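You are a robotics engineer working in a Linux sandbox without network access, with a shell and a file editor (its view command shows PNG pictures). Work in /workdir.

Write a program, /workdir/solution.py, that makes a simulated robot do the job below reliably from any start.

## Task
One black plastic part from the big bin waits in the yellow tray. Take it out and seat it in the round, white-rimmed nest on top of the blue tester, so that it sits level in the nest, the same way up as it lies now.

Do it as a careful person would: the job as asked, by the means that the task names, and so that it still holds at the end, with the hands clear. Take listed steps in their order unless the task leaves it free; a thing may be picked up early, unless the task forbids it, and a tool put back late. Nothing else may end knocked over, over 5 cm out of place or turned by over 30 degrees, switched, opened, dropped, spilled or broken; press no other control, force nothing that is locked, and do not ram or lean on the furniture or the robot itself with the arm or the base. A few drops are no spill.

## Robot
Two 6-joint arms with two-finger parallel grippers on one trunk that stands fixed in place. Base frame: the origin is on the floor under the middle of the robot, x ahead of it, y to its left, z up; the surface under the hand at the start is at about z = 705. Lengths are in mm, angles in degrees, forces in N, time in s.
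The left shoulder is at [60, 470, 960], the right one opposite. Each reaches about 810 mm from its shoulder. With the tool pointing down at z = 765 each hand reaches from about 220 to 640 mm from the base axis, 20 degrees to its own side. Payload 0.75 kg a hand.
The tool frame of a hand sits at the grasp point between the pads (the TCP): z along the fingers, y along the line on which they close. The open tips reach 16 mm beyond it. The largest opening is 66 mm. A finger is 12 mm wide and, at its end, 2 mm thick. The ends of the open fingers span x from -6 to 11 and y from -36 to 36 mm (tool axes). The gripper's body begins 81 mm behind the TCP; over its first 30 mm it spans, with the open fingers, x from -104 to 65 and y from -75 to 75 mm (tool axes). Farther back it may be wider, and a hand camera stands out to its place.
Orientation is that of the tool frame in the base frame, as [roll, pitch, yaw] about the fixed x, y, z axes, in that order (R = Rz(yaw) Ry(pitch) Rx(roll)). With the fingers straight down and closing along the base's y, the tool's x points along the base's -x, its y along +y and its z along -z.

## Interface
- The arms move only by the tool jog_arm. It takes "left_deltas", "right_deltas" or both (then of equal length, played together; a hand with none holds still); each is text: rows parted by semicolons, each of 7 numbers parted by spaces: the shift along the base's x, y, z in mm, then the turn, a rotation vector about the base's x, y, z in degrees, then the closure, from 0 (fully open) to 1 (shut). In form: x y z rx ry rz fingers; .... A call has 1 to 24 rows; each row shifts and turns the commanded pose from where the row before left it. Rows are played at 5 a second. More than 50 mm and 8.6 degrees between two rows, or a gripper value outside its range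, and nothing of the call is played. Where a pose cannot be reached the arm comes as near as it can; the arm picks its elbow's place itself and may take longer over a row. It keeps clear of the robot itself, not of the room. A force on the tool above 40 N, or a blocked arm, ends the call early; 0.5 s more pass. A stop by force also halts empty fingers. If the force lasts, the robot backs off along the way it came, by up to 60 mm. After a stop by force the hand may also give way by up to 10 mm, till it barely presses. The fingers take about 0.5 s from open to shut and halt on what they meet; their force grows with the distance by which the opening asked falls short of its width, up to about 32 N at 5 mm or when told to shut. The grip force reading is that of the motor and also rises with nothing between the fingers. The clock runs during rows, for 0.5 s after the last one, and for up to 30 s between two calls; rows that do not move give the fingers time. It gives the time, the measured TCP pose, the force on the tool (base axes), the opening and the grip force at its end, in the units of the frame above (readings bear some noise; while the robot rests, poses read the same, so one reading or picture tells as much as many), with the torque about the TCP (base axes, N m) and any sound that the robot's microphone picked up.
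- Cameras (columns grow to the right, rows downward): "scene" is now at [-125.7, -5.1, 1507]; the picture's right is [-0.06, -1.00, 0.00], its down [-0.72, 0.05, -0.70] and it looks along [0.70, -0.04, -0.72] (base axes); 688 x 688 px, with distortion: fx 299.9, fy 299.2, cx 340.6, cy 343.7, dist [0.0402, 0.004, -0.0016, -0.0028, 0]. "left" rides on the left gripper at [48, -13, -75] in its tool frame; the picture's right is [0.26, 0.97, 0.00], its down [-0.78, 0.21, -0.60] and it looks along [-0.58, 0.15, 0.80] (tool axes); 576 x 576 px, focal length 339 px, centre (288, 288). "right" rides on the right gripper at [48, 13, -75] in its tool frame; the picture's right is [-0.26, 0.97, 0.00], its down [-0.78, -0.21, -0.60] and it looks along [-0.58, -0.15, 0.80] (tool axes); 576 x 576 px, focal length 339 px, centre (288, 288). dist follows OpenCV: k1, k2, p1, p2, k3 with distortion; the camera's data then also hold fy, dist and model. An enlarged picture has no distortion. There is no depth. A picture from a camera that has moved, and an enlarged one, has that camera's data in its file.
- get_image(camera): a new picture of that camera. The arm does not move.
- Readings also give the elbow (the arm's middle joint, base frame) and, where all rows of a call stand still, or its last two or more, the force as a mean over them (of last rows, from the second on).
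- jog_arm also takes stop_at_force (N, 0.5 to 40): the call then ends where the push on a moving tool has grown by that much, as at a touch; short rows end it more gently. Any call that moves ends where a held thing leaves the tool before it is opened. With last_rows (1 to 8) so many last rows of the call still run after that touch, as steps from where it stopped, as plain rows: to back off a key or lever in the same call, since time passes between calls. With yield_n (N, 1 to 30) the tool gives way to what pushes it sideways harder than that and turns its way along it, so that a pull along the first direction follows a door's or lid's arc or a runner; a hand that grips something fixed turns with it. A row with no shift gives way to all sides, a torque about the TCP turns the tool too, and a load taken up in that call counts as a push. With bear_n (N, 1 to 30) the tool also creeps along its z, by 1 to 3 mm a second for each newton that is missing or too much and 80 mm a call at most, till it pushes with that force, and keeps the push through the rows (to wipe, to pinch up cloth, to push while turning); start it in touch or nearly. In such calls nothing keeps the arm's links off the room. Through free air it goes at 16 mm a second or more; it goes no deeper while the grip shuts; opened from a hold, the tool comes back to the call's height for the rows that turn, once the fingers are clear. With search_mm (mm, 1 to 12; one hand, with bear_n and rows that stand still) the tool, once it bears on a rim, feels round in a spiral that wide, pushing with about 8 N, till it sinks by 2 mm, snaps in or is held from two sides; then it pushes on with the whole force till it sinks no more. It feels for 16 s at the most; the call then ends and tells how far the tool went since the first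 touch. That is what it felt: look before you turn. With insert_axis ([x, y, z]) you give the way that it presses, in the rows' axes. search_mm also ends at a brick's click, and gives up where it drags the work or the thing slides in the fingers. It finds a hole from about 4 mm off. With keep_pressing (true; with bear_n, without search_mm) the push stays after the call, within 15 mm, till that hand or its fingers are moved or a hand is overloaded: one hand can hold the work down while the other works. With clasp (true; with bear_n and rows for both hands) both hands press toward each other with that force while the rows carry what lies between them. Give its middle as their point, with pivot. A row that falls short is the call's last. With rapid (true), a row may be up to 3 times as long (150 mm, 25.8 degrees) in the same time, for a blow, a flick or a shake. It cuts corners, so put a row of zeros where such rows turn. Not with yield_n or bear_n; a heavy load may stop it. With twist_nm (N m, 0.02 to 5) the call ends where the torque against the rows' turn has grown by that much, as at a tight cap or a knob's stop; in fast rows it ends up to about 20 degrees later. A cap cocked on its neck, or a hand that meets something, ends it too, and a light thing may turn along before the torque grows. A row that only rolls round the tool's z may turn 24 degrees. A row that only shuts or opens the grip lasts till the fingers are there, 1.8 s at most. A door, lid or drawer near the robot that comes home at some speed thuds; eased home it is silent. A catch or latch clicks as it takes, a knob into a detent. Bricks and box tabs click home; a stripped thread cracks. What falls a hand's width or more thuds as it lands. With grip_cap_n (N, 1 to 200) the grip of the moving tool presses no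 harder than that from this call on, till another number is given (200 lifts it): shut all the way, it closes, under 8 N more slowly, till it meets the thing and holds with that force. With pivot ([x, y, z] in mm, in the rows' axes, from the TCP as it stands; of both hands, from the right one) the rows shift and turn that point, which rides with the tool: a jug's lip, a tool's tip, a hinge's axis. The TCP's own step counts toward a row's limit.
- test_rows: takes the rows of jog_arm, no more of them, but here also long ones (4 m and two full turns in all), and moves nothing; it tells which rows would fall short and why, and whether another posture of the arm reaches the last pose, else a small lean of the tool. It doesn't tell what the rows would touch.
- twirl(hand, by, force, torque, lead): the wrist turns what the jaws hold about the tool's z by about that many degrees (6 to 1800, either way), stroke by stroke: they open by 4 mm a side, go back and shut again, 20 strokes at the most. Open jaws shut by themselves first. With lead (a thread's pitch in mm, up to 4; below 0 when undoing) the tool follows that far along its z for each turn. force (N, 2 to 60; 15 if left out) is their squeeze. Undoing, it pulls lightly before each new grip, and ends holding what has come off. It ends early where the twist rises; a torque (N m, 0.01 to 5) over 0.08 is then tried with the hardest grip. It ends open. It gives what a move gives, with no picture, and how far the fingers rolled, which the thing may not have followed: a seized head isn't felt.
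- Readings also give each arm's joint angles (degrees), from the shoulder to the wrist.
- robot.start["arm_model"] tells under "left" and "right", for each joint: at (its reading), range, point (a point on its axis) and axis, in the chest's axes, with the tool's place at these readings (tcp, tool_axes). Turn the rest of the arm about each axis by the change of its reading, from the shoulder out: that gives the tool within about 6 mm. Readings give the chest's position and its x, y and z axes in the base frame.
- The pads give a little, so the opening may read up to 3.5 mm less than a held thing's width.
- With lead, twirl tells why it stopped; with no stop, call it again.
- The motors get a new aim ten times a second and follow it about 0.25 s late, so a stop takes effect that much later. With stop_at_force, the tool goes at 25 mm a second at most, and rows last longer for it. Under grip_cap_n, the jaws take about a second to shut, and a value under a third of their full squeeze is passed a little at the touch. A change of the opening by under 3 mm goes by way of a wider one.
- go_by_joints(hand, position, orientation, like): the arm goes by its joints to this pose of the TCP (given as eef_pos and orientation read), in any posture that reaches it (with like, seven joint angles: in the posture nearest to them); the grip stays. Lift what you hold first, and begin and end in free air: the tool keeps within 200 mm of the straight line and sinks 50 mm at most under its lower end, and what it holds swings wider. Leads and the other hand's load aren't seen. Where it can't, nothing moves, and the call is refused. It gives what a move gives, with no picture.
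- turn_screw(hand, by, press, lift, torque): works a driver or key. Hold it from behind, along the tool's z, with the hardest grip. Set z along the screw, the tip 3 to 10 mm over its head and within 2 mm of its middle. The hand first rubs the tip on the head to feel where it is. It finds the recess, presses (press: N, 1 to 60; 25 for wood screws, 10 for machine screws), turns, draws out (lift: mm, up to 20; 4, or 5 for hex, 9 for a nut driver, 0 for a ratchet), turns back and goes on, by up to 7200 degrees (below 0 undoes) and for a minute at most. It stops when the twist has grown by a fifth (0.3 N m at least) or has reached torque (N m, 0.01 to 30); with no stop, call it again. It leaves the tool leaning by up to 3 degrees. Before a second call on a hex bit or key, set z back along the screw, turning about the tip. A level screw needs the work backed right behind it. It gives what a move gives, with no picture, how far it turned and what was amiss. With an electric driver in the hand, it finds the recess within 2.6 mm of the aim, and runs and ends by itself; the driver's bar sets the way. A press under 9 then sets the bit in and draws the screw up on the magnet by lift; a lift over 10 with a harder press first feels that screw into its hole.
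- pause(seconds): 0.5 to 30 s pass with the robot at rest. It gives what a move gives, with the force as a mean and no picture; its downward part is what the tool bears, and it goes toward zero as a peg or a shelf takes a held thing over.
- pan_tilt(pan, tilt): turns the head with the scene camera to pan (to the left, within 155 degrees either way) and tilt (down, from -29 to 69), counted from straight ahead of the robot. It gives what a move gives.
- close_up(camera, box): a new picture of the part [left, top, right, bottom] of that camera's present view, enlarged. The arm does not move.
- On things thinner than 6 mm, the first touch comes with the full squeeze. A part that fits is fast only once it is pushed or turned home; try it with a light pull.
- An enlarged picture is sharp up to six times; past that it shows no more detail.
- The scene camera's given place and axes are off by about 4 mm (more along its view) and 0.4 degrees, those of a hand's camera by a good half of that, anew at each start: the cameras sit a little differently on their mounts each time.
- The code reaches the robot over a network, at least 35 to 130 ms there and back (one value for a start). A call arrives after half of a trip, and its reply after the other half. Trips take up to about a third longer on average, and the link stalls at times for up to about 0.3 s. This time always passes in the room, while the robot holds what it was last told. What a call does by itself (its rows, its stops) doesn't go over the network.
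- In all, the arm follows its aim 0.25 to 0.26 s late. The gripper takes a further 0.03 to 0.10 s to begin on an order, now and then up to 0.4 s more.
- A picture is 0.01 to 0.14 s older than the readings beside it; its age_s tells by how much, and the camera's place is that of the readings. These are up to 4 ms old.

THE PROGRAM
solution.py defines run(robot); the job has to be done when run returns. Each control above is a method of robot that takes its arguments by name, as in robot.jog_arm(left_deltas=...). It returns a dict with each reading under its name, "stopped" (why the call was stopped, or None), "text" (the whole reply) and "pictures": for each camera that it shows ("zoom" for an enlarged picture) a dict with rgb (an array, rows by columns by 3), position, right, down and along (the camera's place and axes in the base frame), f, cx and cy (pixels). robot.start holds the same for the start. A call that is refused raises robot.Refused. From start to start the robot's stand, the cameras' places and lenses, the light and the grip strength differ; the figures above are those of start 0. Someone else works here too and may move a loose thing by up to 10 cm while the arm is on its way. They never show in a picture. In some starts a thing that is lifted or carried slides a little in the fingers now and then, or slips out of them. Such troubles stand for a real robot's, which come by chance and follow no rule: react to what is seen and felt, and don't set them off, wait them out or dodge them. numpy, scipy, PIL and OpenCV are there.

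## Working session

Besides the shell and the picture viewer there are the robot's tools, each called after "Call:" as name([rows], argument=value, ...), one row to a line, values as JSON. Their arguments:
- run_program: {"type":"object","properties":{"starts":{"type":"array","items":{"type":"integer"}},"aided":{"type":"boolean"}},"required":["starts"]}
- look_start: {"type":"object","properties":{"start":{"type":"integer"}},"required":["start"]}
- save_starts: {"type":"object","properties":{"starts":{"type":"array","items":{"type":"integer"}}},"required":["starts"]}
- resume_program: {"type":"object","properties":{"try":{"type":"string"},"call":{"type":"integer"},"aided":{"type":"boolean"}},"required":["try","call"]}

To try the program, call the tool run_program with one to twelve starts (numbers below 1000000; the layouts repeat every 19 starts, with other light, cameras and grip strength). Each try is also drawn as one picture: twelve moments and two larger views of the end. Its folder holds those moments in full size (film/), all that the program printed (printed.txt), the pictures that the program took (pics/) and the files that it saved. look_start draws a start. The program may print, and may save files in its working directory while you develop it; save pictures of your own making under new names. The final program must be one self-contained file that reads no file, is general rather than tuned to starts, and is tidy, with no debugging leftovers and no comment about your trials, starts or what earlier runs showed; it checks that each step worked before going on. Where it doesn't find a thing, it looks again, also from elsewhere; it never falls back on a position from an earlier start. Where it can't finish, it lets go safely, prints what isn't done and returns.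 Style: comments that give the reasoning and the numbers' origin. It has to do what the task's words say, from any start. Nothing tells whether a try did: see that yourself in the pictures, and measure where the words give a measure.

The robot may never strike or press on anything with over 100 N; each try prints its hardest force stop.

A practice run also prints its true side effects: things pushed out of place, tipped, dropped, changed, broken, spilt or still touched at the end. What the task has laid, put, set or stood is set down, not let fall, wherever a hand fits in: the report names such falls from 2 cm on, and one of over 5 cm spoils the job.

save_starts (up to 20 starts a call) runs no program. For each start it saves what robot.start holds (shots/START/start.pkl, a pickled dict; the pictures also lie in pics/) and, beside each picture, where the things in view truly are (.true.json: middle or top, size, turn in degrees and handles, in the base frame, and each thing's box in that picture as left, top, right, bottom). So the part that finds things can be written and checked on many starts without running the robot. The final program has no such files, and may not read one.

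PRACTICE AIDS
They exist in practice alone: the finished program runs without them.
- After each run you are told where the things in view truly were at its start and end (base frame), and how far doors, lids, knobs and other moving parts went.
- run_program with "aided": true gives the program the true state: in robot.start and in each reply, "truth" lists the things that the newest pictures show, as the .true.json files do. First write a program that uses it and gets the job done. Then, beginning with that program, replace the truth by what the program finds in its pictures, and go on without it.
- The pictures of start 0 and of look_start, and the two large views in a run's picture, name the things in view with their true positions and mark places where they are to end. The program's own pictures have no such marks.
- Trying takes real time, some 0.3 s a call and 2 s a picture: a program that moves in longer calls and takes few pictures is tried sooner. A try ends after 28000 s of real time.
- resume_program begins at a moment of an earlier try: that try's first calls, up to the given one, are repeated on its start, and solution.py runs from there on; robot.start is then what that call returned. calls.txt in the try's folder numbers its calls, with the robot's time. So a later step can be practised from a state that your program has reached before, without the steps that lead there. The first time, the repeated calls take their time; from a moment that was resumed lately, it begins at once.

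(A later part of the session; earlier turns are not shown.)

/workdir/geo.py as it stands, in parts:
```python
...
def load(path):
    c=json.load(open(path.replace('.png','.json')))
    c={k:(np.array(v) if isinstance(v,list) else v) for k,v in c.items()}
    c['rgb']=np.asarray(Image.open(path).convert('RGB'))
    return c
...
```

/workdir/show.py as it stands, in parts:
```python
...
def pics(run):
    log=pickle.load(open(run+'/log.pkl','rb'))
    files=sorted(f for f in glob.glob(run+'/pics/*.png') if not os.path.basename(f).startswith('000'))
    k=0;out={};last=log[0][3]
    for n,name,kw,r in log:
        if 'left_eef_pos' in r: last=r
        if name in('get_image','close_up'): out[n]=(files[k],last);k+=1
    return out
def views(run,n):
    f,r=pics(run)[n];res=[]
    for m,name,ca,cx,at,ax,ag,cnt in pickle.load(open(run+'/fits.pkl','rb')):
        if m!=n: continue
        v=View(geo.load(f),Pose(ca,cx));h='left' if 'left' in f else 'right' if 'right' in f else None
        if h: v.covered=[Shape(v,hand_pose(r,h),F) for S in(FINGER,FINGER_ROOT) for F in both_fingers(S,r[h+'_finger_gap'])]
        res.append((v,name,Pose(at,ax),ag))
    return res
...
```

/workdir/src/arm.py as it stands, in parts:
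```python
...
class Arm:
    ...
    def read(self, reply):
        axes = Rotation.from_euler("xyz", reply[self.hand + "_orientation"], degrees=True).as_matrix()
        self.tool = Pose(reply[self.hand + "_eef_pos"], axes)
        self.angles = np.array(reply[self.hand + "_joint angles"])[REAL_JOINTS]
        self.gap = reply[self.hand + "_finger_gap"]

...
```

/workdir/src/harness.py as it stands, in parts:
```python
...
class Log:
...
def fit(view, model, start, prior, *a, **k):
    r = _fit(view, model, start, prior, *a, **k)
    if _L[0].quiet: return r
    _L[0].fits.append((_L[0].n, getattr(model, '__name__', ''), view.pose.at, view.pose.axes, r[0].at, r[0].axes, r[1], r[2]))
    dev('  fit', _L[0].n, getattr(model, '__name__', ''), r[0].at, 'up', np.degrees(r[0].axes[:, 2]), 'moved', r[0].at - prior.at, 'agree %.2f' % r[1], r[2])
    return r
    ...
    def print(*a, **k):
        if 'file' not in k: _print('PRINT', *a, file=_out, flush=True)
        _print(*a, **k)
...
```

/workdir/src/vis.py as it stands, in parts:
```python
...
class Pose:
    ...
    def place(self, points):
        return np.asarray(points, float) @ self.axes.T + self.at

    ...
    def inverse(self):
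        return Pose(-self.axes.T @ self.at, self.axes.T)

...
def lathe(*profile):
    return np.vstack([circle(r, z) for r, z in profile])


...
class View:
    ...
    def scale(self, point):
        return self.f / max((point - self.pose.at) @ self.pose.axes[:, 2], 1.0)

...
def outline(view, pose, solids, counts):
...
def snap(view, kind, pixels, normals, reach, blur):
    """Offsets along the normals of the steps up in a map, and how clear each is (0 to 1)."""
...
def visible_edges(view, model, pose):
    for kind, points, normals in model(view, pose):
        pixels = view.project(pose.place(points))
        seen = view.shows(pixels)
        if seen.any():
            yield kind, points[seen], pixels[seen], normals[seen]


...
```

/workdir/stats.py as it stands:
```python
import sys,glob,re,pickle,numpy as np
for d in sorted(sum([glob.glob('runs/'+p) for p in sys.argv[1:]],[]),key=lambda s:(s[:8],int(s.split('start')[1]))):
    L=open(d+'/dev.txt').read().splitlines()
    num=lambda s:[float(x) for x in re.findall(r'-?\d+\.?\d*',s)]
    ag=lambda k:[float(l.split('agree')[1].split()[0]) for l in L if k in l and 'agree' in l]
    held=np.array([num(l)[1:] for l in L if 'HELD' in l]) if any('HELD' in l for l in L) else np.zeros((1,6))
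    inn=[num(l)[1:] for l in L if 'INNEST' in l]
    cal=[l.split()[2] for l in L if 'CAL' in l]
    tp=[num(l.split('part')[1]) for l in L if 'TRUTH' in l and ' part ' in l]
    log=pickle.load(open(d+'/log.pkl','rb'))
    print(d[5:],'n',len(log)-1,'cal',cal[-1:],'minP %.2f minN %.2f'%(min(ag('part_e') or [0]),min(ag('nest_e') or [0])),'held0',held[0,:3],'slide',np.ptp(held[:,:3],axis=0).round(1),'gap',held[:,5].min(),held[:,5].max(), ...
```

Call:
run_program(starts=[18,19,20,21,22,23,24,25,26,27,28,29], aided=true)

```text
start 18: the program ran to its end; ended at 59 s after 46 calls; force stops 0; side effects: none; picture: runs/015_start18/film.png
truly, at the start (base frame, mm): black plastic part middle [390.0, -90.0, 729.0], turned -90.0 degrees; tester nest top [535.0, 105.0, 748.0], turned -90.0 degrees; yellow tray middle [390.0, -90.0, 722.0], turned -90.0 degrees; yellow test button middle [535.0, 185.0, 752.0], slid to -0.0 (shut 0.0, open 4.0); parts scale tare button middle [502.0, -425.0, 724.0], slid to -0.0 (shut 0.0, open 2.0); tester air valve middle [538.0, 270.0, 758.0], turned to 0.0 degrees (shut 0.0, open 90.0); parts scale middle [588.0, -370.0, 714.0], turned -90.0 degrees
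truly, at the end (base frame, mm): black plastic part middle [537.0, 104.0, 768.0], turned -64.0 degrees; tester nest top [535.0, 105.0, 748.0], turned -90.0 degrees; parts scale tare button middle [502.0, -425.0, 724.0], slid to -0.0 (shut 0.0, open 2.0); tester air valve middle [538.0, 270.0, 758.0], turned to 0.0 degrees (shut 0.0, open 90.0); yellow test button middle [535.0, 185.0, 752.0], slid to -0.0 (shut 0.0, open 4.0); yellow tray middle [390.0, -90.0, 722.0], turned -90.0 degrees; parts scale middle [588.0, -370.0, 714.0], turned -90.0 degrees; green tray middle [590.0, 435.0, 722.0], turned -90.0 degrees
truly, parts that move: yellow test button slides from 0 (shut) to 4 (open) mm: -0 at the start, -0 to -0 on the way, -0 at the end; parts scale tare button slides from 0 (shut) to 2 (open) mm: -0 at the start, -0 to -0 on the way, -0 at the end; tester air valve turns from 0 (shut) to 90 (open) degrees: 0 at the start, 0 to 0 on the way, 0 at the end

start 19: the program ran to its end; ended at 53 s after 38 calls; force stops 0; side effects: none; picture: runs/015_start19/film.png
truly, at the start (base frame, mm): black plastic part middle [340.0, -140.0, 729.0], turned -90.0 degrees; tester nest top [485.0, 55.0, 748.0], turned -90.0 degrees; yellow test button middle [485.0, 135.0, 752.0], slid to -0.0 (shut 0.0, open 4.0); tester air valve middle [488.0, 220.0, 758.0], turned to 0.0 degrees (shut 0.0, open 90.0); yellow tray middle [340.0, -140.0, 722.0], turned -90.0 degrees; parts scale middle [538.0, -420.0, 714.0], turned -90.0 degrees; parts scale tare button middle [452.0, -475.0, 724.0], slid to -0.0 (shut 0.0, open 2.0); green tray middle [540.0, 385.0, 722.0], turned -90.0 degrees
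truly, at the end (base frame, mm): black plastic part middle [486.0, 52.0, 768.0], turned -70.0 degrees; tester nest top [485.0, 55.0, 748.0], turned -90.0 degrees; tester air valve middle [488.0, 220.0, 758.0], turned to 0.0 degrees (shut 0.0, open 90.0); yellow tray middle [340.0, -140.0, 722.0], turned -90.0 degrees; green tray middle [540.0, 385.0, 722.0], turned -90.0 degrees; parts scale middle [538.0, -420.0, 714.0], turned -90.0 degrees; yellow test button middle [485.0, 135.0, 752.0], slid to -0.0 (shut 0.0, open 4.0); black plastic part middle [502.0, -598.0, 729.0], turned -70.0 degrees
truly, parts that move: yellow test button slides from 0 (shut) to 4 (open) mm: -0 at the start, -0 to -0 on the way, -0 at the end; tester air valve turns from 0 (shut) to 90 (open) degrees: 0 at the start, 0 to 0 on the way, 0 at the end; parts scale tare button slides from 0 (shut) to 2 (open) mm: -0 at the start, -0 to -0 on the way, -0 at the end

start 20: the program ran to its end; ended at 55 s after 38 calls; force stops 0; side effects: none; picture: runs/015_start20/film.png
truly, at the start (base frame, mm): black plastic part middle [290.0, -40.0, 729.0], turned -90.0 degrees; tester nest top [435.0, 155.0, 748.0], turned -90.0 degrees; tester air valve middle [438.0, 320.0, 758.0], turned to 0.0 degrees (shut 0.0, open 90.0); yellow test button middle [435.0, 235.0, 752.0], slid to -0.0 (shut 0.0, open 4.0); yellow tray middle [290.0, -40.0, 722.0], turned -90.0 degrees; parts scale middle [488.0, -320.0, 714.0], turned -90.0 degrees; parts scale tare button middle [402.0, -375.0, 724.0], slid to -0.0 (shut 0.0, open 2.0); green tray middle [490.0, 485.0, 722.0], turned -90.0 degrees; black plastic part middle [452.0, -498.0, 729.0], turned -70.0 degrees
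truly, at the end (base frame, mm): black plastic part middle [435.0, 155.0, 768.0], turned -64.0 degrees; tester nest top [435.0, 155.0, 748.0], turned -90.0 degrees; tester air valve middle [438.0, 320.0, 758.0], turned to 0.0 degrees (shut 0.0, open 90.0); parts scale tare button middle [402.0, -375.0, 724.0], slid to -0.0 (shut 0.0, open 2.0); yellow test button middle [435.0, 235.0, 752.0], slid to -0.0 (shut 0.0, open 4.0); black plastic part middle [452.0, -498.0, 729.0], turned -70.0 degrees; parts scale middle [488.0, -320.0, 714.0], turned -90.0 degrees; green tray middle [490.0, 485.0, 722.0], turned -90.0 degrees; black plastic part middle [526.0, -500.0, 729.0], turned 30.0 degrees; black plastic part middle [450.0, -590.0, 729.0], turned -20.0 degrees; blue tray middle [490.0, -545.0, 722.0], turned -90.0 degrees; cracked plastic part middle [525.0, -588.0, 729.0], turned -20.0 degrees; yellow tray middle [290.0, -40.0, 722.0], turned -90.0 degrees
truly, parts that move: tester air valve turns from 0 (shut) to 90 (open) degrees: 0 at the start, 0 to 0 on the way, 0 at the end; yellow test button slides from 0 (shut) to 4 (open) mm: -0 at the start, -0 to -0 on the way, -0 at the end; parts scale tare button slides from 0 (shut) to 2 (open) mm: -0 at the start, -0 to -0 on the way, -0 at the end

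start 21: the program ran to its end; ended at 61 s after 42 calls; force stops 0; side effects: none; picture: runs/015_start21/film.png
truly, at the start (base frame, mm): black plastic part middle [340.0, -90.0, 729.0], turned -90.0 degrees; tester nest top [485.0, 105.0, 748.0], turned -90.0 degrees; yellow test button middle [485.0, 185.0, 752.0], slid to -0.0 (shut 0.0, open 4.0); yellow tray middle [340.0, -90.0, 722.0], turned -90.0 degrees; tester air valve middle [488.0, 270.0, 758.0], turned to 0.0 degrees (shut 0.0, open 90.0); parts scale tare button middle [452.0, -425.0, 724.0], slid to -0.0 (shut 0.0, open 2.0)
truly, at the end (base frame, mm): black plastic part middle [486.0, 105.0, 768.0], turned -67.0 degrees; tester nest top [485.0, 105.0, 748.0], turned -90.0 degrees; parts scale tare button middle [452.0, -425.0, 724.0], slid to -0.0 (shut 0.0, open 2.0); tester air valve middle [488.0, 270.0, 758.0], turned to 0.0 degrees (shut 0.0, open 90.0); yellow test button middle [485.0, 185.0, 752.0], slid to -0.0 (shut 0.0, open 4.0); parts scale middle [538.0, -370.0, 714.0], turned -90.0 degrees; black plastic part middle [502.0, -548.0, 729.0], turned -70.0 degrees; green tray middle [540.0, 435.0, 722.0], turned -90.0 degrees; yellow tray middle [340.0, -90.0, 722.0], turned -90.0 degrees; black plastic part middle [576.0, -550.0, 729.0], turned 30.0 degrees; black plastic part middle [500.0, -640.0, 729.0], turned -20.0 degrees; blue tray middle [540.0, -595.0, 722.0], turned -90.0 degrees
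truly, parts that move: yellow test button slides from 0 (shut) to 4 (open) mm: -0 at the start, -0 to -0 on the way, -0 at the end; tester air valve turns from 0 (shut) to 90 (open) degrees: 0 at the start, 0 to 0 on the way, 0 at the end; parts scale tare button slides from 0 (shut) to 2 (open) mm: -0 at the start, -0 to -0 on the way, -0 at the end

start 22: the program ran to its end; ended at 56 s after 39 calls; force stops 0; side effects: none; picture: runs/015_start22/film.png
truly, at the start (base frame, mm): black plastic part middle [390.0, -90.0, 729.0], turned -90.0 degrees; tester nest top [535.0, 105.0, 748.0], turned -90.0 degrees; yellow test button middle [535.0, 185.0, 752.0], slid to -0.0 (shut 0.0, open 4.0); yellow tray middle [390.0, -90.0, 722.0], turned -90.0 degrees; tester air valve middle [538.0, 270.0, 758.0], turned to 0.0 degrees (shut 0.0, open 90.0)
truly, at the end (base frame, mm): black plastic part middle [536.0, 103.0, 768.0], turned -69.0 degrees; tester nest top [535.0, 105.0, 748.0], turned -90.0 degrees; parts scale tare button middle [502.0, -425.0, 724.0], slid to -0.0 (shut 0.0, open 2.0); tester air valve middle [538.0, 270.0, 758.0], turned to 0.0 degrees (shut 0.0, open 90.0); yellow test button middle [535.0, 185.0, 752.0], slid to -0.0 (shut 0.0, open 4.0); yellow tray middle [390.0, -90.0, 722.0], turned -90.0 degrees; parts scale middle [588.0, -370.0, 714.0], turned -90.0 degrees; green tray middle [590.0, 435.0, 722.0], turned -90.0 degrees
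truly, parts that move: yellow test button slides from 0 (shut) to 4 (open) mm: -0 at the start, -0 to -0 on the way, -0 at the end; tester air valve turns from 0 (shut) to 90 (open) degrees: 0 at the start, 0 to 0 on the way, 0 at the end; parts scale tare button slides from 0 (shut) to 2 (open) mm: -0 at the start, -0 to -0 on the way, -0 at the end

start 23: the program ran to its end; ended at 56 s after 38 calls; force stops 0; side effects: none; picture: runs/015_start23/film.png
truly, at the start (base frame, mm): black plastic part middle [340.0, -140.0, 729.0], turned -90.0 degrees; tester nest top [485.0, 55.0, 748.0], turned -90.0 degrees; yellow test button middle [485.0, 135.0, 752.0], slid to -0.0 (shut 0.0, open 4.0); tester air valve middle [488.0, 220.0, 758.0], turned to 0.0 degrees (shut 0.0, open 90.0); parts scale tare button middle [452.0, -475.0, 724.0], slid to -0.0 (shut 0.0, open 2.0); parts scale middle [538.0, -420.0, 714.0], turned -90.0 degrees; yellow tray middle [340.0, -140.0, 722.0], turned -90.0 degrees; black plastic part middle [502.0, -598.0, 729.0], turned -70.0 degrees; green tray middle [540.0, 385.0, 722.0], turned -90.0 degrees
truly, at the end (base frame, mm): black plastic part middle [487.0, 53.0, 768.0], turned -68.0 degrees; tester nest top [485.0, 55.0, 748.0], turned -90.0 degrees; tester air valve middle [488.0, 220.0, 758.0], turned to 0.0 degrees (shut 0.0, open 90.0); yellow tray middle [340.0, -140.0, 722.0], turned -90.0 degrees; parts scale middle [538.0, -420.0, 714.0], turned -90.0 degrees; green tray middle [540.0, 385.0, 722.0], turned -90.0 degrees; yellow test button middle [485.0, 135.0, 752.0], slid to -0.0 (shut 0.0, open 4.0); black plastic part middle [502.0, -598.0, 729.0], turned -70.0 degrees
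truly, parts that move: yellow test button slides from 0 (shut) to 4 (open) mm: -0 at the start, -0 to -0 on the way, -0 at the end; tester air valve turns from 0 (shut) to 90 (open) degrees: 0 at the start, 0 to 0 on the way, 0 at the end; parts scale tare button slides from 0 (shut) to 2 (open) mm: -0 at the start, -0 to -0 on the way, -0 at the end

start 24: the program ran to its end; ended at 52 s after 37 calls; force stops 0; side effects: none; picture: runs/015_start24/film.png
truly, at the start (base frame, mm): black plastic part middle [290.0, -40.0, 729.0], turned -90.0 degrees; tester nest top [435.0, 155.0, 748.0], turned -90.0 degrees; yellow test button middle [435.0, 235.0, 752.0], slid to -0.0 (shut 0.0, open 4.0); tester air valve middle [438.0, 320.0, 758.0], turned to 0.0 degrees (shut 0.0, open 90.0); yellow tray middle [290.0, -40.0, 722.0], turned -90.0 degrees; parts scale middle [488.0, -320.0, 714.0], turned -90.0 degrees; parts scale tare button middle [402.0, -375.0, 724.0], slid to -0.0 (shut 0.0, open 2.0); green tray middle [490.0, 485.0, 722.0], turned -90.0 degrees
truly, at the end (base frame, mm): black plastic part middle [436.0, 156.0, 768.0], turned -63.0 degrees; tester nest top [435.0, 155.0, 748.0], turned -90.0 degrees; tester air valve middle [438.0, 320.0, 758.0], turned to 0.0 degrees (shut 0.0, open 90.0); parts scale tare button middle [402.0, -375.0, 724.0], slid to -0.0 (shut 0.0, open 2.0); yellow test button middle [435.0, 235.0, 752.0], slid to -0.0 (shut 0.0, open 4.0); black plastic part middle [452.0, -498.0, 729.0], turned -70.0 degrees; parts scale middle [488.0, -320.0, 714.0], turned -90.0 degrees; green tray middle [490.0, 485.0, 722.0], turned -90.0 degrees; black plastic part middle [526.0, -500.0, 729.0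], turned 30.0 degrees; black plastic part middle [450.0, -590.0, 729.0], turned -20.0 degrees; blue tray middle [490.0, -545.0, 722.0], turned -90.0 degrees; cracked plastic part middle [525.0, -588.0, 729.0], turned -20.0 degrees; yellow tray middle [290.0, -40.0, 722.0], turned -90.0 degrees
truly, parts that move: yellow test button slides from 0 (shut) to 4 (open) mm: -0 at the start, -0 to -0 on the way, -0 at the end; tester air valve turns from 0 (shut) to 90 (open) degrees: 0 at the start, 0 to 0 on the way, 0 at the end; parts scale tare button slides from 0 (shut) to 2 (open) mm: -0 at the start, -0 to -0 on the way, -0 at the end

start 25: the program ran to its end; ended at 58 s after 39 calls; force stops 0; side effects: none; picture: runs/015_start25/film.png
truly, at the start (base frame, mm): black plastic part middle [340.0, -90.0, 729.0], turned -90.0 degrees; tester nest top [485.0, 105.0, 748.0], turned -90.0 degrees; yellow tray middle [340.0, -90.0, 722.0], turned -90.0 degrees; yellow test button middle [485.0, 185.0, 752.0], slid to -0.0 (shut 0.0, open 4.0); tester air valve middle [488.0, 270.0, 758.0], turned to 0.0 degrees (shut 0.0, open 90.0); parts scale middle [538.0, -370.0, 714.0], turned -90.0 degrees
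truly, at the end (base frame, mm): black plastic part middle [483.0, 105.0, 768.0], turned -68.0 degrees; tester nest top [485.0, 105.0, 748.0], turned -90.0 degrees; parts scale tare button middle [452.0, -425.0, 724.0], slid to -0.0 (shut 0.0, open 2.0); tester air valve middle [488.0, 270.0, 758.0], turned to 0.0 degrees (shut 0.0, open 90.0); yellow test button middle [485.0, 185.0, 752.0], slid to -0.0 (shut 0.0, open 4.0); parts scale middle [538.0, -370.0, 714.0], turned -90.0 degrees; green tray middle [540.0, 435.0, 722.0], turned -90.0 degrees; black plastic part middle [502.0, -548.0, 729.0], turned -70.0 degrees; yellow tray middle [340.0, -90.0, 722.0], turned -90.0 degrees; black plastic part middle [576.0, -550.0, 729.0], turned 30.0 degrees; black plastic part middle [500.0, -640.0, 729.0], turned -20.0 degrees; blue tray middle [540.0, -595.0, 722.0], turned -90.0 degrees
truly, parts that move: yellow test button slides from 0 (shut) to 4 (open) mm: -0 at the start, -0 to -0 on the way, -0 at the end; tester air valve turns from 0 (shut) to 90 (open) degrees: 0 at the start, 0 to 0 on the way, 0 at the end; parts scale tare button slides from 0 (shut) to 2 (open) mm: -0 at the start, -0 to -0 on the way, -0 at the end

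start 26: the program ran to its end; ended at 59 s after 39 calls; force stops 0; side effects: none; picture: runs/015_start26/film.png
truly, at the start (base frame, mm): black plastic part middle [390.0, -90.0, 729.0], turned -90.0 degrees; tester nest top [535.0, 105.0, 748.0], turned -90.0 degrees; yellow test button middle [535.0, 185.0, 752.0], slid to -0.0 (shut 0.0, open 4.0); yellow tray middle [390.0, -90.0, 722.0], turned -90.0 degrees; tester air valve middle [538.0, 270.0, 758.0], turned to 0.0 degrees (shut 0.0, open 90.0); parts scale middle [588.0, -370.0, 714.0], turned -90.0 degrees; green tray middle [590.0, 435.0, 722.0], turned -90.0 degrees
truly, at the end (base frame, mm): black plastic part middle [534.0, 103.0, 768.0], turned -69.0 degrees; tester nest top [535.0, 105.0, 748.0], turned -90.0 degrees; parts scale tare button middle [502.0, -425.0, 724.0], slid to -0.0 (shut 0.0, open 2.0); tester air valve middle [538.0, 270.0, 758.0], turned to 0.0 degrees (shut 0.0, open 90.0); yellow test button middle [535.0, 185.0, 752.0], slid to -0.0 (shut 0.0, open 4.0); yellow tray middle [390.0, -90.0, 722.0], turned -90.0 degrees; green tray middle [590.0, 435.0, 722.0], turned -90.0 degrees; parts scale middle [588.0, -370.0, 714.0], turned -90.0 degrees
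truly, parts that move: yellow test button slides from 0 (shut) to 4 (open) mm: -0 at the start, -0 to -0 on the way, -0 at the end; tester air valve turns from 0 (shut) to 90 (open) degrees: 0 at the start, 0 to 0 on the way, 0 at the end; parts scale tare button slides from 0 (shut) to 2 (open) mm: -0 at the start, -0 to -0 on the way, -0 at the end

start 27: the program ran to its end; ended at 56 s after 42 calls; force stops 0; side effects: none; picture: runs/015_start27/film.png
truly, at the start (base frame, mm): black plastic part middle [340.0, -140.0, 729.0], turned -90.0 degrees; tester nest top [485.0, 55.0, 748.0], turned -90.0 degrees; yellow test button middle [485.0, 135.0, 752.0], slid to -0.0 (shut 0.0, open 4.0); tester air valve middle [488.0, 220.0, 758.0], turned to 0.0 degrees (shut 0.0, open 90.0); yellow tray middle [340.0, -140.0, 722.0], turned -90.0 degrees; green tray middle [540.0, 385.0, 722.0], turned -90.0 degrees; parts scale middle [538.0, -420.0, 714.0], turned -90.0 degrees; parts scale tare button middle [452.0, -475.0, 724.0], slid to -0.0 (shut 0.0, open 2.0)
truly, at the end (base frame, mm): black plastic part middle [487.0, 53.0, 768.0], turned -70.0 degrees; tester nest top [485.0, 55.0, 748.0], turned -90.0 degrees; tester air valve middle [488.0, 220.0, 758.0], turned to 0.0 degrees (shut 0.0, open 90.0); yellow tray middle [340.0, -140.0, 722.0], turned -90.0 degrees; parts scale middle [538.0, -420.0, 714.0], turned -90.0 degrees; green tray middle [540.0, 385.0, 722.0], turned -90.0 degrees; yellow test button middle [485.0, 135.0, 752.0], slid to -0.0 (shut 0.0, open 4.0); black plastic part middle [502.0, -598.0, 729.0], turned -70.0 degrees; black plastic part middle [576.0, -600.0, 729.0], turned 30.0 degrees
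truly, parts that move: yellow test button slides from 0 (shut) to 4 (open) mm: -0 at the start, -0 to -0 on the way, -0 at the end; tester air valve turns from 0 (shut) to 90 (open) degrees: 0 at the start, 0 to 0 on the way, 0 at the end; parts scale tare button slides from 0 (shut) to 2 (open) mm: -0 at the start, -0 to -0 on the way, -0 at the end

start 28: the program ran to its end; ended at 54 s after 37 calls; force stops 0; side effects: none; picture: runs/015_start28/film.png
truly, at the start (base frame, mm): black plastic part middle [290.0, -40.0, 729.0], turned -90.0 degrees; tester nest top [435.0, 155.0, 748.0], turned -90.0 degrees; tester air valve middle [438.0, 320.0, 758.0], turned to 0.0 degrees (shut 0.0, open 90.0); yellow tray middle [290.0, -40.0, 722.0], turned -90.0 degrees; yellow test button middle [435.0, 235.0, 752.0], slid to -0.0 (shut 0.0, open 4.0); parts scale middle [488.0, -320.0, 714.0], turned -90.0 degrees; parts scale tare button middle [402.0, -375.0, 724.0], slid to -0.0 (shut 0.0, open 2.0); green tray middle [490.0, 485.0, 722.0], turned -90.0 degrees
truly, at the end (base frame, mm): black plastic part middle [434.0, 153.0, 768.0], turned -65.0 degrees; tester nest top [435.0, 155.0, 748.0], turned -90.0 degrees; tester air valve middle [438.0, 320.0, 758.0], turned to 0.0 degrees (shut 0.0, open 90.0); parts scale tare button middle [402.0, -375.0, 724.0], slid to -0.0 (shut 0.0, open 2.0); yellow test button middle [435.0, 235.0, 752.0], slid to -0.0 (shut 0.0, open 4.0); black plastic part middle [452.0, -498.0, 729.0], turned -70.0 degrees; parts scale middle [488.0, -320.0, 714.0], turned -90.0 degrees; green tray middle [490.0, 485.0, 722.0], turned -90.0 degrees; black plastic part middle [526.0, -500.0, 729.0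], turned 30.0 degrees; black plastic part middle [450.0, -590.0, 729.0], turned -20.0 degrees; blue tray middle [490.0, -545.0, 722.0], turned -90.0 degrees; cracked plastic part middle [525.0, -588.0, 729.0], turned -20.0 degrees; yellow tray middle [290.0, -40.0, 722.0], turned -90.0 degrees
truly, parts that move: tester air valve turns from 0 (shut) to 90 (open) degrees: 0 at the start, 0 to 0 on the way, 0 at the end; yellow test button slides from 0 (shut) to 4 (open) mm: -0 at the start, -0 to -0 on the way, -0 at the end; parts scale tare button slides from 0 (shut) to 2 (open) mm: -0 at the start, -0 to -0 on the way, -0 at the end

start 29: the program ran to its end; ended at 60 s after 42 calls; force stops 0; side effects: none; picture: runs/015_start29/film.png
truly, at the start (base frame, mm): black plastic part middle [340.0, -90.0, 729.0], turned -90.0 degrees; tester nest top [485.0, 105.0, 748.0], turned -90.0 degrees; yellow tray middle [340.0, -90.0, 722.0], turned -90.0 degrees; yellow test button middle [485.0, 185.0, 752.0], slid to -0.0 (shut 0.0, open 4.0); tester air valve middle [488.0, 270.0, 758.0], turned to 0.0 degrees (shut 0.0, open 90.0); parts scale middle [538.0, -370.0, 714.0], turned -90.0 degrees; parts scale tare button middle [452.0, -425.0, 724.0], slid to -0.0 (shut 0.0, open 2.0)
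truly, at the end (base frame, mm): black plastic part middle [482.0, 105.0, 768.0], turned -67.0 degrees; tester nest top [485.0, 105.0, 748.0], turned -90.0 degrees; parts scale tare button middle [452.0, -425.0, 724.0], slid to -0.0 (shut 0.0, open 2.0); tester air valve middle [488.0, 270.0, 758.0], turned to 0.0 degrees (shut 0.0, open 90.0); yellow test button middle [485.0, 185.0, 752.0], slid to -0.0 (shut 0.0, open 4.0); parts scale middle [538.0, -370.0, 714.0], turned -90.0 degrees; black plastic part middle [502.0, -548.0, 729.0], turned -70.0 degrees; green tray middle [540.0, 435.0, 722.0], turned -90.0 degrees; yellow tray middle [340.0, -90.0, 722.0], turned -90.0 degrees; black plastic part middle [500.0, -640.0, 729.0], turned -20.0 degrees; blue tray middle [540.0, -595.0, 722.0], turned -90.0 degrees
truly, parts that move: yellow test button slides from 0 (shut) to 4 (open) mm: -0 at the start, -0 to -0 on the way, -0 at the end; tester air valve turns from 0 (shut) to 90 (open) degrees: 0 at the start, 0 to 0 on the way, 0 at the end; parts scale tare button slides from 0 (shut) to 2 (open) mm: -0 at the start, -0 to -0 on the way, -0 at the end
```

```bash
cd /workdir; python3 stats.py '015*'
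```

```text
015_start18 n 46 cal ['1.00'] minP 0.83 minN 0.67 held0 [-1.1  0.1 -3.2] slide [0.4 0.3 0.5] gap 57.3 57.3 rel 7.1 end [2.9, -1.5, 0.9, 0.8] T [768.0, 0.0]  
015_start19 n 38 cal ['1.00'] minP 0.67 minN 0.77 held0 [-0.2 -0.2 -1.1] slide [0.4 0.2 0.9] gap 58.1 58.1 rel 5.0 end [0.7, -2.4, 1.1, 0.3] T [768.0, 0.0]  
015_start20 n 38 cal ['1.00'] minP 0.80 minN 0.74 held0 [ 1.6  0.  -0.1] slide [0.5 0.4 0.3] gap 57.2 57.2 rel 2.8 end [0.0, 0.3, 0.9, 0.5] T [768.0, 0.0]  
015_start21 n 42 cal ['0.99'] minP 0.82 minN 0.73 held0 [ 0.5 -0.1 -1.5] slide [0.4 0.4 0.3] gap 57.2 57.2 rel 4.4 end [1.6, -0.0, 1.4, 0.2] T [768.0, 0.0]  
015_start22 n 39 cal ['1.00'] minP 0.82 minN 0.74 held0 [ 0.9  0.1 -0.9] slide [0.4 0.3 0.3] gap 57.4 57.4 rel 3.8 end [1.2, -2.5, 0.8, 0.6] T [768.0, 0.0]  
015_start23 n 38 cal ['0.99'] minP 0.65 minN 0.77 held0 [-0.8  0.2 -0.7] slide [1.9 0.8 2. ] gap 58.9 58.9 rel 3.9 end [1.6, -2.2, 1.0, 0.3] T [768.0, 0.0]  
015_start24 n 37 cal ['0.99'] minP 0.87 minN 0.72 held0 [ 2.   0.2 -0.2] slide [0.4 0.4 0.1] gap 57.5 57.5 rel 3.0 end [1.6, 1.4, 1.0, 0.5] T [768.0, 0.0]  
015_start25 n 39 cal ['0.99'] minP 0.83 minN 0.73 held0 [ 0.6  0.1 -0.1] slide [0.5 0.4 0.3] gap 57.4 57.4 rel 3.5 end [-1.3, -0.2, 0.5, 0.9] T [768.0, 0.0]  
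015_start26 n 39 cal ['0.98'] minP 0.82 minN 0.74 held0 [ 0.   0.  -0.6] slide [0.5 0.2 0.4] gap 57.0 57.0 rel 4.6 end [-0.6, -2.4, 0.6, 0.7] T [768.0, 0.0]  
015_start27 n 42 cal ['1.00'] minP 0.72 minN 0.72 held0 [-0.4 -0.3  0.8] slide [0.8 0.6 3.4] gap 57.7 59.2 rel 6.6 end [2.1, -1.7, 1.0, 0.6] T [768.0, 0.0]  
015_start28 n 37 cal ['0.98'] minP 0.83 minN 0.69 held0 [ 1.  -0.   0.4] slide [0.5 0.3 0.5] gap 57.6 57.6 rel 2.5 end [-0.6, -1.9, 0.8, 0.8] T [768.0, 0.0]  
015_start29 n 42 cal ['1.00'] minP 0.83 minN 0.70 held0 [-0.9 -0.  -0.7] slide [0.4 0.4 0.4] gap 57.4 57.4 rel 3.8 end [-2.6, 0.4, 1.0, 0.8] T [768.0, 0.0]  
```

```bash
cd /workdir; for s in 27 23 18; do echo == $s; grep -E "HELD|INNEST|open_to|TRUTH.*part" runs/015_start$s/dev.txt | cut -c1-100; done; python3 - <<'E'
import pickle,glob
for d in sorted(glob.glob('/workdir/runs/015*')):
    print(d[-7:],[(r['left_finger_gap'],r['left_grasp_force']) for n,name,kw,r in pickle.load(open(d+'/log.pkl','rb')) if name=='jog_arm' and r['left_finger_gap']<64])
E
```

```text
== 27
      TRUTH 0 part [340.0, -140.0, 729.0] -90.0 0
open_to 22 0 -> 59.2
  HELD 23 [-0.4 -0.3  0.8] [-27.5  -0.3] gap 59.2
      TRUTH 24 part [342.0, -139.0, 808.0] -90.0 0
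      TRUTH 25 part [342.0, -140.0, 808.0] -90.0 0
  HELD 25 [-0.5 -0.3  1.2] [-26.9   0.2] gap 59.2
      TRUTH 26 part [483.0, 57.0, 815.0] -67.0 4
  HELD 27 [-0.  -0.  -1.4] [-27.   -3.3] gap 57.7
  INNEST 27 [-1.7  2.8 47.9] tilt 3.6
      TRUTH 28 part [486.0, 54.0, 797.0] -69.0 2
  HELD 29 [ 0.3 -0.  -2. ] [-27.6  -3.5] gap 57.7
  INNEST 29 [ 0.  -0.  30.6] tilt 0.8
      TRUTH 30 part [487.0, 53.0, 791.0] -69.0 1
  HELD 31 [ 0.3 -0.  -2.2] [-27.8  -3.5] gap 57.7
  INNEST 31 [ 0.8 -1.3 24.3] tilt 0.2
      TRUTH 32 part [486.0, 54.0, 774.0] -69.0 1
  HELD 33 [ 0.3  0.  -2.2] [-27.9  -3.5] gap 57.7
  INNEST 33 [ 0.3 -0.1  7.6] tilt 0.2
      TRUTH 34 part [487.0, 54.0, 773.0] -69.0 0
  HELD 35 [ 0.2  0.1 -2.2] [-27.9  -3.4] gap 57.7
  INNEST 35 [ 1.3 -0.6  6.8] tilt 0.3
      TRUTH 36 part [487.0, 53.0, 773.0] -69.0 0
  HELD 37 [-0.   0.3 -2.1] [-28.2  -3.2] gap 57.7
  INNEST 37 [ 2.  -1.1  6.6] tilt 0.3
      TRUTH 38 part [487.0, 53.0, 768.0] -70.0 0
open_to 38 66.0 -> 65.8
  INNEST 40 [ 2.1 -1.7  1. ] tilt 0.6
== 23
      TRUTH 0 part [340.0, -140.0, 729.0] -90.0 0
      TRUTH 20 part [341.0, -140.0, 730.0] -90.0 0
open_to 20 0 -> 58.9
  HELD 21 [-0.8  0.2 -0.7] [-34.1  -0.3] gap 58.9
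      TRUTH 22 part [341.0, -141.0, 810.0] -89.0 1
  HELD 23 [-0.9 -0.1 -0. ] [-34.3   0.5] gap 58.9
      TRUTH 24 part [488.0, 57.0, 814.0] -68.0 2
  HELD 25 [-2.2  0.4  0.7] [-35.4   0.6] gap 58.9
  INNEST 25 [ 3.6  0.6 47.5] tilt 2.0
      TRUTH 26 part [481.0, 53.0, 797.0] -69.0 2
  HELD 27 [-2.2  0.3  0.3] [-36.1   0.6] gap 58.9
  INNEST 27 [-3.5 -1.7 31.1] tilt 0.4
      TRUTH 28 part [485.0, 57.0, 787.0] -68.0 2
  HELD 29 [-2.2  0.6  0.2] [-36.4   0.9] gap 58.9
  INNEST 29 [ 0.4  1.5 20.7] tilt 0.4
      TRUTH 30 part [484.0, 57.0, 775.0] -68.0 2
  HELD 31 [-0.4 -0.2 -0.9] [-35.    0.8] gap 58.9
  INNEST 31 [-1.7  2.3  8.8] tilt 1.4
      TRUTH 32 part [486.0, 54.0, 770.0] -68.0 1
  HELD 33 [-0.3 -0.  -1.3] [-35.1   0.5] gap 58.9
  INNEST 33 [-0.1  0.2  3.9] tilt 0.7
      TRUTH 34 part [487.0, 53.0, 768.0] -68.0 0
open_to 34 66.0 -> 65.7
  INNEST 36 [ 1.6 -2.2  1. ] tilt 0.3
== 18
      TRUTH 0 part [390.0, -90.0, 729.0] -90.0 0
      TRUTH 26 part [390.0, -89.0, 729.0] -90.0 0
open_to 26 0 -> 57.3
  HELD 27 [-1.1  0.1 -3.2] [-21.2  -0.3] gap 57.3
      TRUTH 28 part [391.0, -91.0, 812.0] -90.0 0
      TRUTH 29 part [391.0, -91.0, 813.0] -90.0 0
  HELD 29 [-1.  0. -3.] [-20.7  -0.5] gap 57.3
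      TRUTH 30 part [535.0, 109.0, 812.0] -68.0 2
  HELD 31 [-0.7  0.2 -3. ] [-20.4  -0.1] gap 57.3
  INNEST 31 [-0.1  3.7 45.1] tilt 0.1
      TRUTH 32 part [536.0, 106.0, 795.0] -67.0 2
  HELD 33 [-0.8  0.2 -2.8] [-20.2  -0.1] gap 57.3
  INNEST 33 [ 1.   1.  28.1] tilt 0.3
      TRUTH 34 part [535.0, 104.0, 789.0] -67.0 2
  HELD 35 [-0.7  0.2 -3. ] [-20.4  -0.1] gap 57.3
  INNEST 35 [ 0.  -0.4 21.5] tilt 0.3
      TRUTH 36 part [536.0, 104.0, 779.0] -67.0 2
  HELD 37 [-1.   0.3 -3.1] [-21.3  -0.1] gap 57.3
  INNEST 37 [ 0.9 -1.2 11.9] tilt 0.7
      TRUTH 38 part [537.0, 105.0, 774.0] -67.0 1
  HELD 39 [-1.   0.3 -3.2] [-21.5  -0. ] gap 57.3
  INNEST 39 [ 1.7 -0.4  7.1] tilt 0.1
      TRUTH 40 part [537.0, 105.0, 774.0] -67.0 0
  HELD 41 [-1.   0.3 -3.3] [-21.5  -0. ] gap 57.3
  INNEST 41 [ 1.8 -0.5  7.1] tilt 0.6
      TRUTH 42 part [537.0, 104.0, 768.0] -64.0 0
open_to 42 66.0 -> 65.6
  INNEST 44 [ 2.9 -1.5  0.9] tilt 0.8
start18 [(57.3, 23.5), (57.3, 22.7), (57.3, 22.9), (57.3, 22.9), (57.3, 22.6), (57.3, 22.6), (57.3, 22.7), (57.3, 23.2)]
start19 [(58.1, 23.6), (58.1, 24.2), (58.1, 23.7), (58.1, 24.2), (58.1, 24.0), (58.1, 23.9), (58.1, 24.2)]
start20 [(57.2, 32.8), (57.2, 32.8), (57.2, 33.4), (57.2, 32.8), (57.2, 32.5), (57.2, 33.1), (57.2, 33.3)]
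start21 [(57.2, 23.4), (57.2, 23.1), (57.2, 22.9), (57.2, 22.8), (57.2, 23.3), (57.2, 22.8), (57.2, 23.0)]
start22 [(57.4, 33.2), (57.4, 33.4), (57.4, 32.9), (57.4, 33.8), (57.4, 32.9), (57.4, 32.8), (57.4, 33.4)]
start23 [(58.9, 25.5), (58.9, 25.7), (58.9, 26.1), (58.9, 26.5), (58.9, 26.0), (58.9, 26.1), (58.9, 25.5)]
start24 [(57.5, 20.7), (57.5, 20.8), (57.5, 21.5), (57.5, 21.0), (57.5, 21.1), (57.5, 21.1), (57.5, 21.3)]
start25 [(57.4, 31.2), (57.4, 30.5), (57.4, 31.2), (57.4, 30.6), (57.4, 31.0), (57.4, 31.3), (57.4, 30.7)]
start26 [(57.0, 32.9), (57.0, 32.9), (57.0, 32.8), (57.0, 33.4), (57.0, 33.2), (57.0, 33.2), (57.0, 33.0)]
start27 [(59.2, 32.8), (59.2, 33.5), (57.7, 28.8), (57.7, 28.6), (57.7, 28.3), (57.7, 27.6), (57.7, 28.5), (57.7, 28.6)]
start28 [(57.6, 33.3), (57.6, 33.4), (57.6, 32.8), (57.6, 32.8), (57.6, 32.8), (57.6, 33.3), (57.6, 33.1)]
start29 [(57.4, 28.7), (57.4, 28.7), (57.4, 29.0), (57.4, 29.1), (57.4, 29.1), (57.4, 28.5), (57.4, 29.2)]
```

```bash
cd /workdir; python3 - <<'E'
import pickle,glob,numpy as np
for d in sorted(glob.glob('/workdir/runs/015*')+glob.glob('/workdir/runs/014*')):
    L=[(round(float(np.linalg.norm(r['left_force'])),1),n,r['left_joint angles'][3]) for n,name,kw,r in pickle.load(open(d+'/log.pkl','rb')) if name=='jog_arm']
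    print(d[-7:],sorted(L)[-3:])
E
grep -l STOP runs/*/dev.txt | tr '\n' ' '; grep -h STOP runs/*/dev.txt | cut -c1-150 | sed 's/STOP [0-9]*//' | sort | uniq -c | sort -rn | head; python3 show.py pics/m.png 500 3 015_start23:21 015_start23:25 015_start23:29 015_start19:21 015_start19:23 015_start23:31
```

```text
_start2 [(26.3, 15, 55.7), (28.9, 20, 49.3), (29.4, 19, 49.8)]
_start3 [(27.0, 15, 50.8), (28.5, 17, 48.0), (29.4, 19, 44.1)]
_start8 [(30.8, 45, 52.0), (31.5, 47, 49.3), (31.7, 25, 60.0)]
start18 [(28.2, 21, 48.9), (31.6, 25, 45.0), (31.6, 26, 45.5)]
start19 [(24.0, 20, 55.7), (25.5, 17, 60.0), (26.1, 19, 55.8)]
start20 [(18.6, 8, 86.6), (18.8, 18, 81.4), (20.3, 16, 83.1)]
start21 [(26.9, 19, 53.8), (27.7, 15, 55.3), (28.5, 21, 50.9)]
start22 [(24.2, 15, 55.6), (25.9, 17, 52.5), (28.2, 19, 48.4)]
start23 [(21.9, 15, 66.3), (22.7, 17, 61.9), (23.4, 19, 58.2)]
start24 [(18.1, 35, 102.1), (18.7, 19, 79.6), (19.1, 9, 84.0)]
start25 [(23.4, 11, 59.5), (26.4, 19, 52.9), (26.9, 17, 54.2)]
start26 [(28.8, 17, 49.0), (32.7, 19, 44.6), (33.6, 20, 44.3)]
start27 [(30.6, 19, 53.1), (30.9, 22, 48.6), (32.2, 21, 49.0)]
start28 [(16.8, 19, 80.4), (16.9, 35, 104.3), (17.1, 20, 80.1)]
start29 [(24.9, 13, 59.3), (25.2, 21, 56.3), (26.2, 23, 53.7)]
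runs/007_start0/dev.txt runs/007_start2/dev.txt runs/008_start2/dev.txt runs/008_start5/dev.txt runs/008_start7/dev.txt runs/010_start8/dev.txt runs/010_start9/dev.txt runs/011_start8/dev.txt runs/011_start9/dev.txt       2        stopped in row 6 (left hand): the force on the tool changed by as much as was asked; the commanded pose now li
      2        stopped in row 1 (left hand): the force on the tool changed by as much as was asked; the commanded pose now li
      1        stopped in row 8 (left hand): the held thing left the tool; the commanded pose is now the measured one
      1        stopped in row 8 (left hand): the force on the tool changed by as much as was asked; the commanded pose now li
      1        stopped in row 7 (left hand): the held thing left the tool; the commanded pose is now the measured one
      1        stopped in row 7 (left hand): the force on the tool changed by as much as was asked; the commanded pose now li
      1        stopped in row 6 (left hand): the held thing left the tool; the commanded pose is now the measured one
      1        stopped in row 5 (left hand): the held thing left the tool; the commanded pose is now the measured one
      1        stopped in row 4 (left hand): the force on the tool changed by as much as was asked; the commanded pose now li
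      1        stopped in row 3 (left hand): the held thing left the tool; the commanded pose is now the measured one
```

View /workdir/pics/m.png

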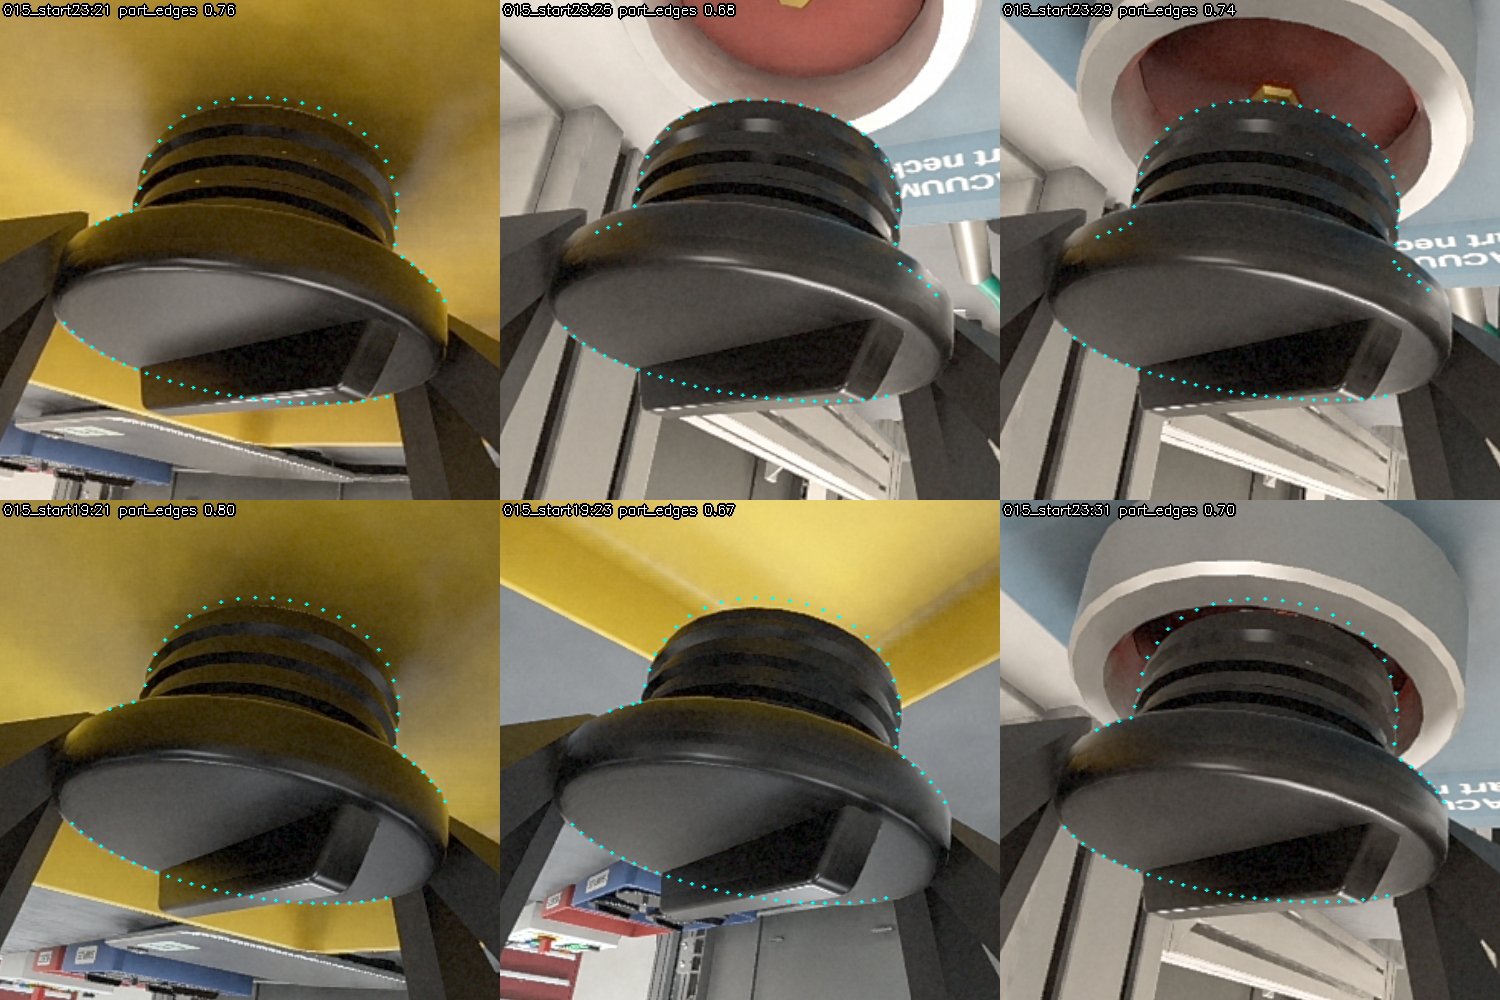

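```bash
cd /workdir; cat > t8.py <<'E'
from show import *
from scipy.optimize import minimize
V=[]
for d in sorted(glob.glob('runs/015*')):
    F=[f for f in pickle.load(open(d+'/fits.pkl','rb')) if f[1]=='part_edges' and f[2][2]<1300]
    P=pics(d);held=[f for f in F if P[f[0]][1]['left_finger_gap']<62]
    free=[f for f in F if f[0]<held[0][0]]
    for f in [free[1],free[-1]]+held[:3]:
        V.append(views(d,f[0])[0])
print(len(V))
def model(x):
    FL=lathe((x[0],31.2),(30.8,x[1]),(30.8,x[2]),(x[3],x[4]));NE=lathe((x[5],x[4]-1),(x[5],x[6]),(x[7],x[8]))
    return lambda v,p:[("light",*outline(v,p,[FL,NE],(80,50)))]
def cost(x,show=False):
    m=model(x);c=[];A=[]
    for v,n,p,a in V:
        q,ag,k=fit(v,m,p,p,5,4,(2,1.5,1.2));A.append(ag)
        (kind,pts,px,nn),=list(visible_edges(v,m,q));s=v.scale(q.at)
        o,cl=snap(v,kind,px,nn,1.5*s,max(.9,.3*s));c.append(np.mean(cl*np.exp(-(o/s/0.4)**2)))
    if show: print(np.round(x,2),'%.4f'%np.mean(c),'agree mean %.3f min %.2f'%(np.mean(A),min(A)),flush=True)
    return -np.mean(c)
x=np.array([29.6,30.3,25.9,29.8,24.4,22,3.8,20.7,0]);best=cost(x,True)
for st in (0.8,0.8,0.4,0.4,0.2):
    for i in range(len(x)):
        for s in (st,-st):
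            y=x.copy();y[i]+=s;c=cost(y)
            if c<best: x,best=y,c;break
    cost(x,True)
E
time python3 t8.py
```

```text
60
[29.6 30.3 25.9 29.8 24.4 22.   3.8 20.7  0. ] 0.7311 agree mean 0.864 min 0.56
[30.4 30.3 25.1 30.6 24.4 22.8  4.6 20.7  0. ] 0.7695 agree mean 0.899 min 0.75
[31.2 30.3 25.1 30.6 24.4 22.8  3.8 20.7  0. ] 0.7780 agree mean 0.898 min 0.75
[31.2 30.3 25.1 30.2 24.  22.8  3.8 20.3  0. ] 0.7808 agree mean 0.899 min 0.76
[31.2 30.3 25.5 29.8 24.4 22.8  3.8 19.9  0.4] 0.7906 agree mean 0.893 min 0.74
[31.4 30.3 25.7 29.6 24.6 22.8  3.6 19.9  0.4] 0.8030 agree mean 0.894 min 0.72
real	0m32.099s
user	0m29.506s
sys	0m0.551s
```

```bash
cd /workdir; python3 - <<'E'
s=open('t8.py').read()
s=s.replace("lathe((x[0],31.2),(30.8,x[1]),(30.8,x[2]),(x[3],x[4]))","lathe((min(x[0],30.8),x[8]),(30.8,min(x[1],x[8])),(30.8,x[2]),(min(x[3],30.8),x[4]))").replace("(x[7],x[8]))","(x[7],0))")
s=s.replace("x=np.array([29.6,30.3,25.9,29.8,24.4,22,3.8,20.7,0])","x=np.array([30.4,29.6,24.8,29.2,23.7,22.4,3.2,19.6,30.3])").replace("(0.8,0.8,0.4,0.4,0.2)","(0.8,0.4,0.4,0.4,0.2,0.2)")
open('t8.py','w').write(s)
E
time python3 t8.py
```

```text
60
[30.4 29.6 24.8 29.2 23.7 22.4  3.2 19.6 30.3] 0.7342 agree mean 0.875 min 0.72
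[31.2 30.4 25.6 29.2 23.7 22.4  2.4 19.6 30.3] 0.7831 agree mean 0.897 min 0.73
[31.2 30.4 25.2 29.2 23.7 22.4  2.4 19.6 29.9] 0.7908 agree mean 0.896 min 0.71
[31.2 30.4 25.2 29.6 23.7 22.4  2.4 19.6 29.9] 0.7912 agree mean 0.895 min 0.74
[31.2 30.4 25.2 29.6 23.7 22.4  2.4 19.6 29.9] 0.7912 agree mean 0.895 min 0.74
[31.2 30.4 25.4 29.4 23.7 22.4  2.4 19.6 29.9] 0.7915 agree mean 0.895 min 0.74
[31.2 30.4 25.4 29.4 23.7 22.4  2.4 19.6 29.9] 0.7915 agree mean 0.895 min 0.74
real	0m40.942s
user	0m38.348s
sys	0m0.440s
```

```bash
cd /workdir; python3 - <<'E'
s=open('t8.py').read()
s=s[:s.index("x=np.array(")]+'''
for x in ([30.8,29.9,25.4,29.4,23.7,22.4,2.4,19.6,29.9],[30.4,29.6,25.4,29.4,23.7,22.4,2.4,19.6,30.2],[30.8,30,25.4,29.4,23.7,22.4,2.4,19.6,30]):
    cost(x,True);m=model(x);D=[]
    for v,n,p,a in V:
        q=fit(v,m,p,p,5,4,(2,1.5,1.2))[0];D.append(np.r_[q.inverse().place(p.place([0,0,28])),np.degrees(q.axes[:2,2]-p.axes[:2,2])])
    D=np.array(D).reshape(-1,5,5);print(D.mean(0),D.std(0).max(0))
'''
open('t9.py','w').write(s)
E
python3 t9.py
```

```text
60
[30.8 29.9 25.4 29.4 23.7 22.4  2.4 19.6 29.9] 0.7915 agree mean 0.895 min 0.74
[[-0.04  0.06 27.61  0.02 -0.02]
 [-0.08  0.14 27.67 -0.2   0.26]
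 [-0.08  0.12 27.61 -0.26  0.31]
 [-0.26  0.19 27.8  -0.4   0.62]
 [-0.2   0.21 27.93 -0.81  0.58]] [0.27 0.35 0.18 0.28 0.42]
[30.4 29.6 25.4 29.4 23.7 22.4  2.4 19.6 30.2] 0.7803 agree mean 0.896 min 0.75
[[ 0.02 -0.04 27.36  0.11 -0.14]
 [-0.05  0.11 27.57 -0.06  0.16]
 [-0.09  0.14 27.62 -0.16  0.27]
 [-0.26  0.22 27.82 -0.35  0.59]
 [-0.2   0.23 27.94 -0.79  0.57]] [0.3  0.37 0.16 0.32 0.41]
[30.8 30.  25.4 29.4 23.7 22.4  2.4 19.6 30. ] 0.7913 agree mean 0.896 min 0.74
[[-0.07  0.1  27.73  0.04 -0.05]
 [-0.11  0.19 27.78 -0.2   0.24]
 [-0.13  0.17 27.73 -0.24  0.3 ]
 [-0.31  0.24 27.91 -0.37  0.61]
 [-0.23  0.27 28.04 -0.8   0.56]] [0.28 0.36 0.18 0.28 0.4 ]
```

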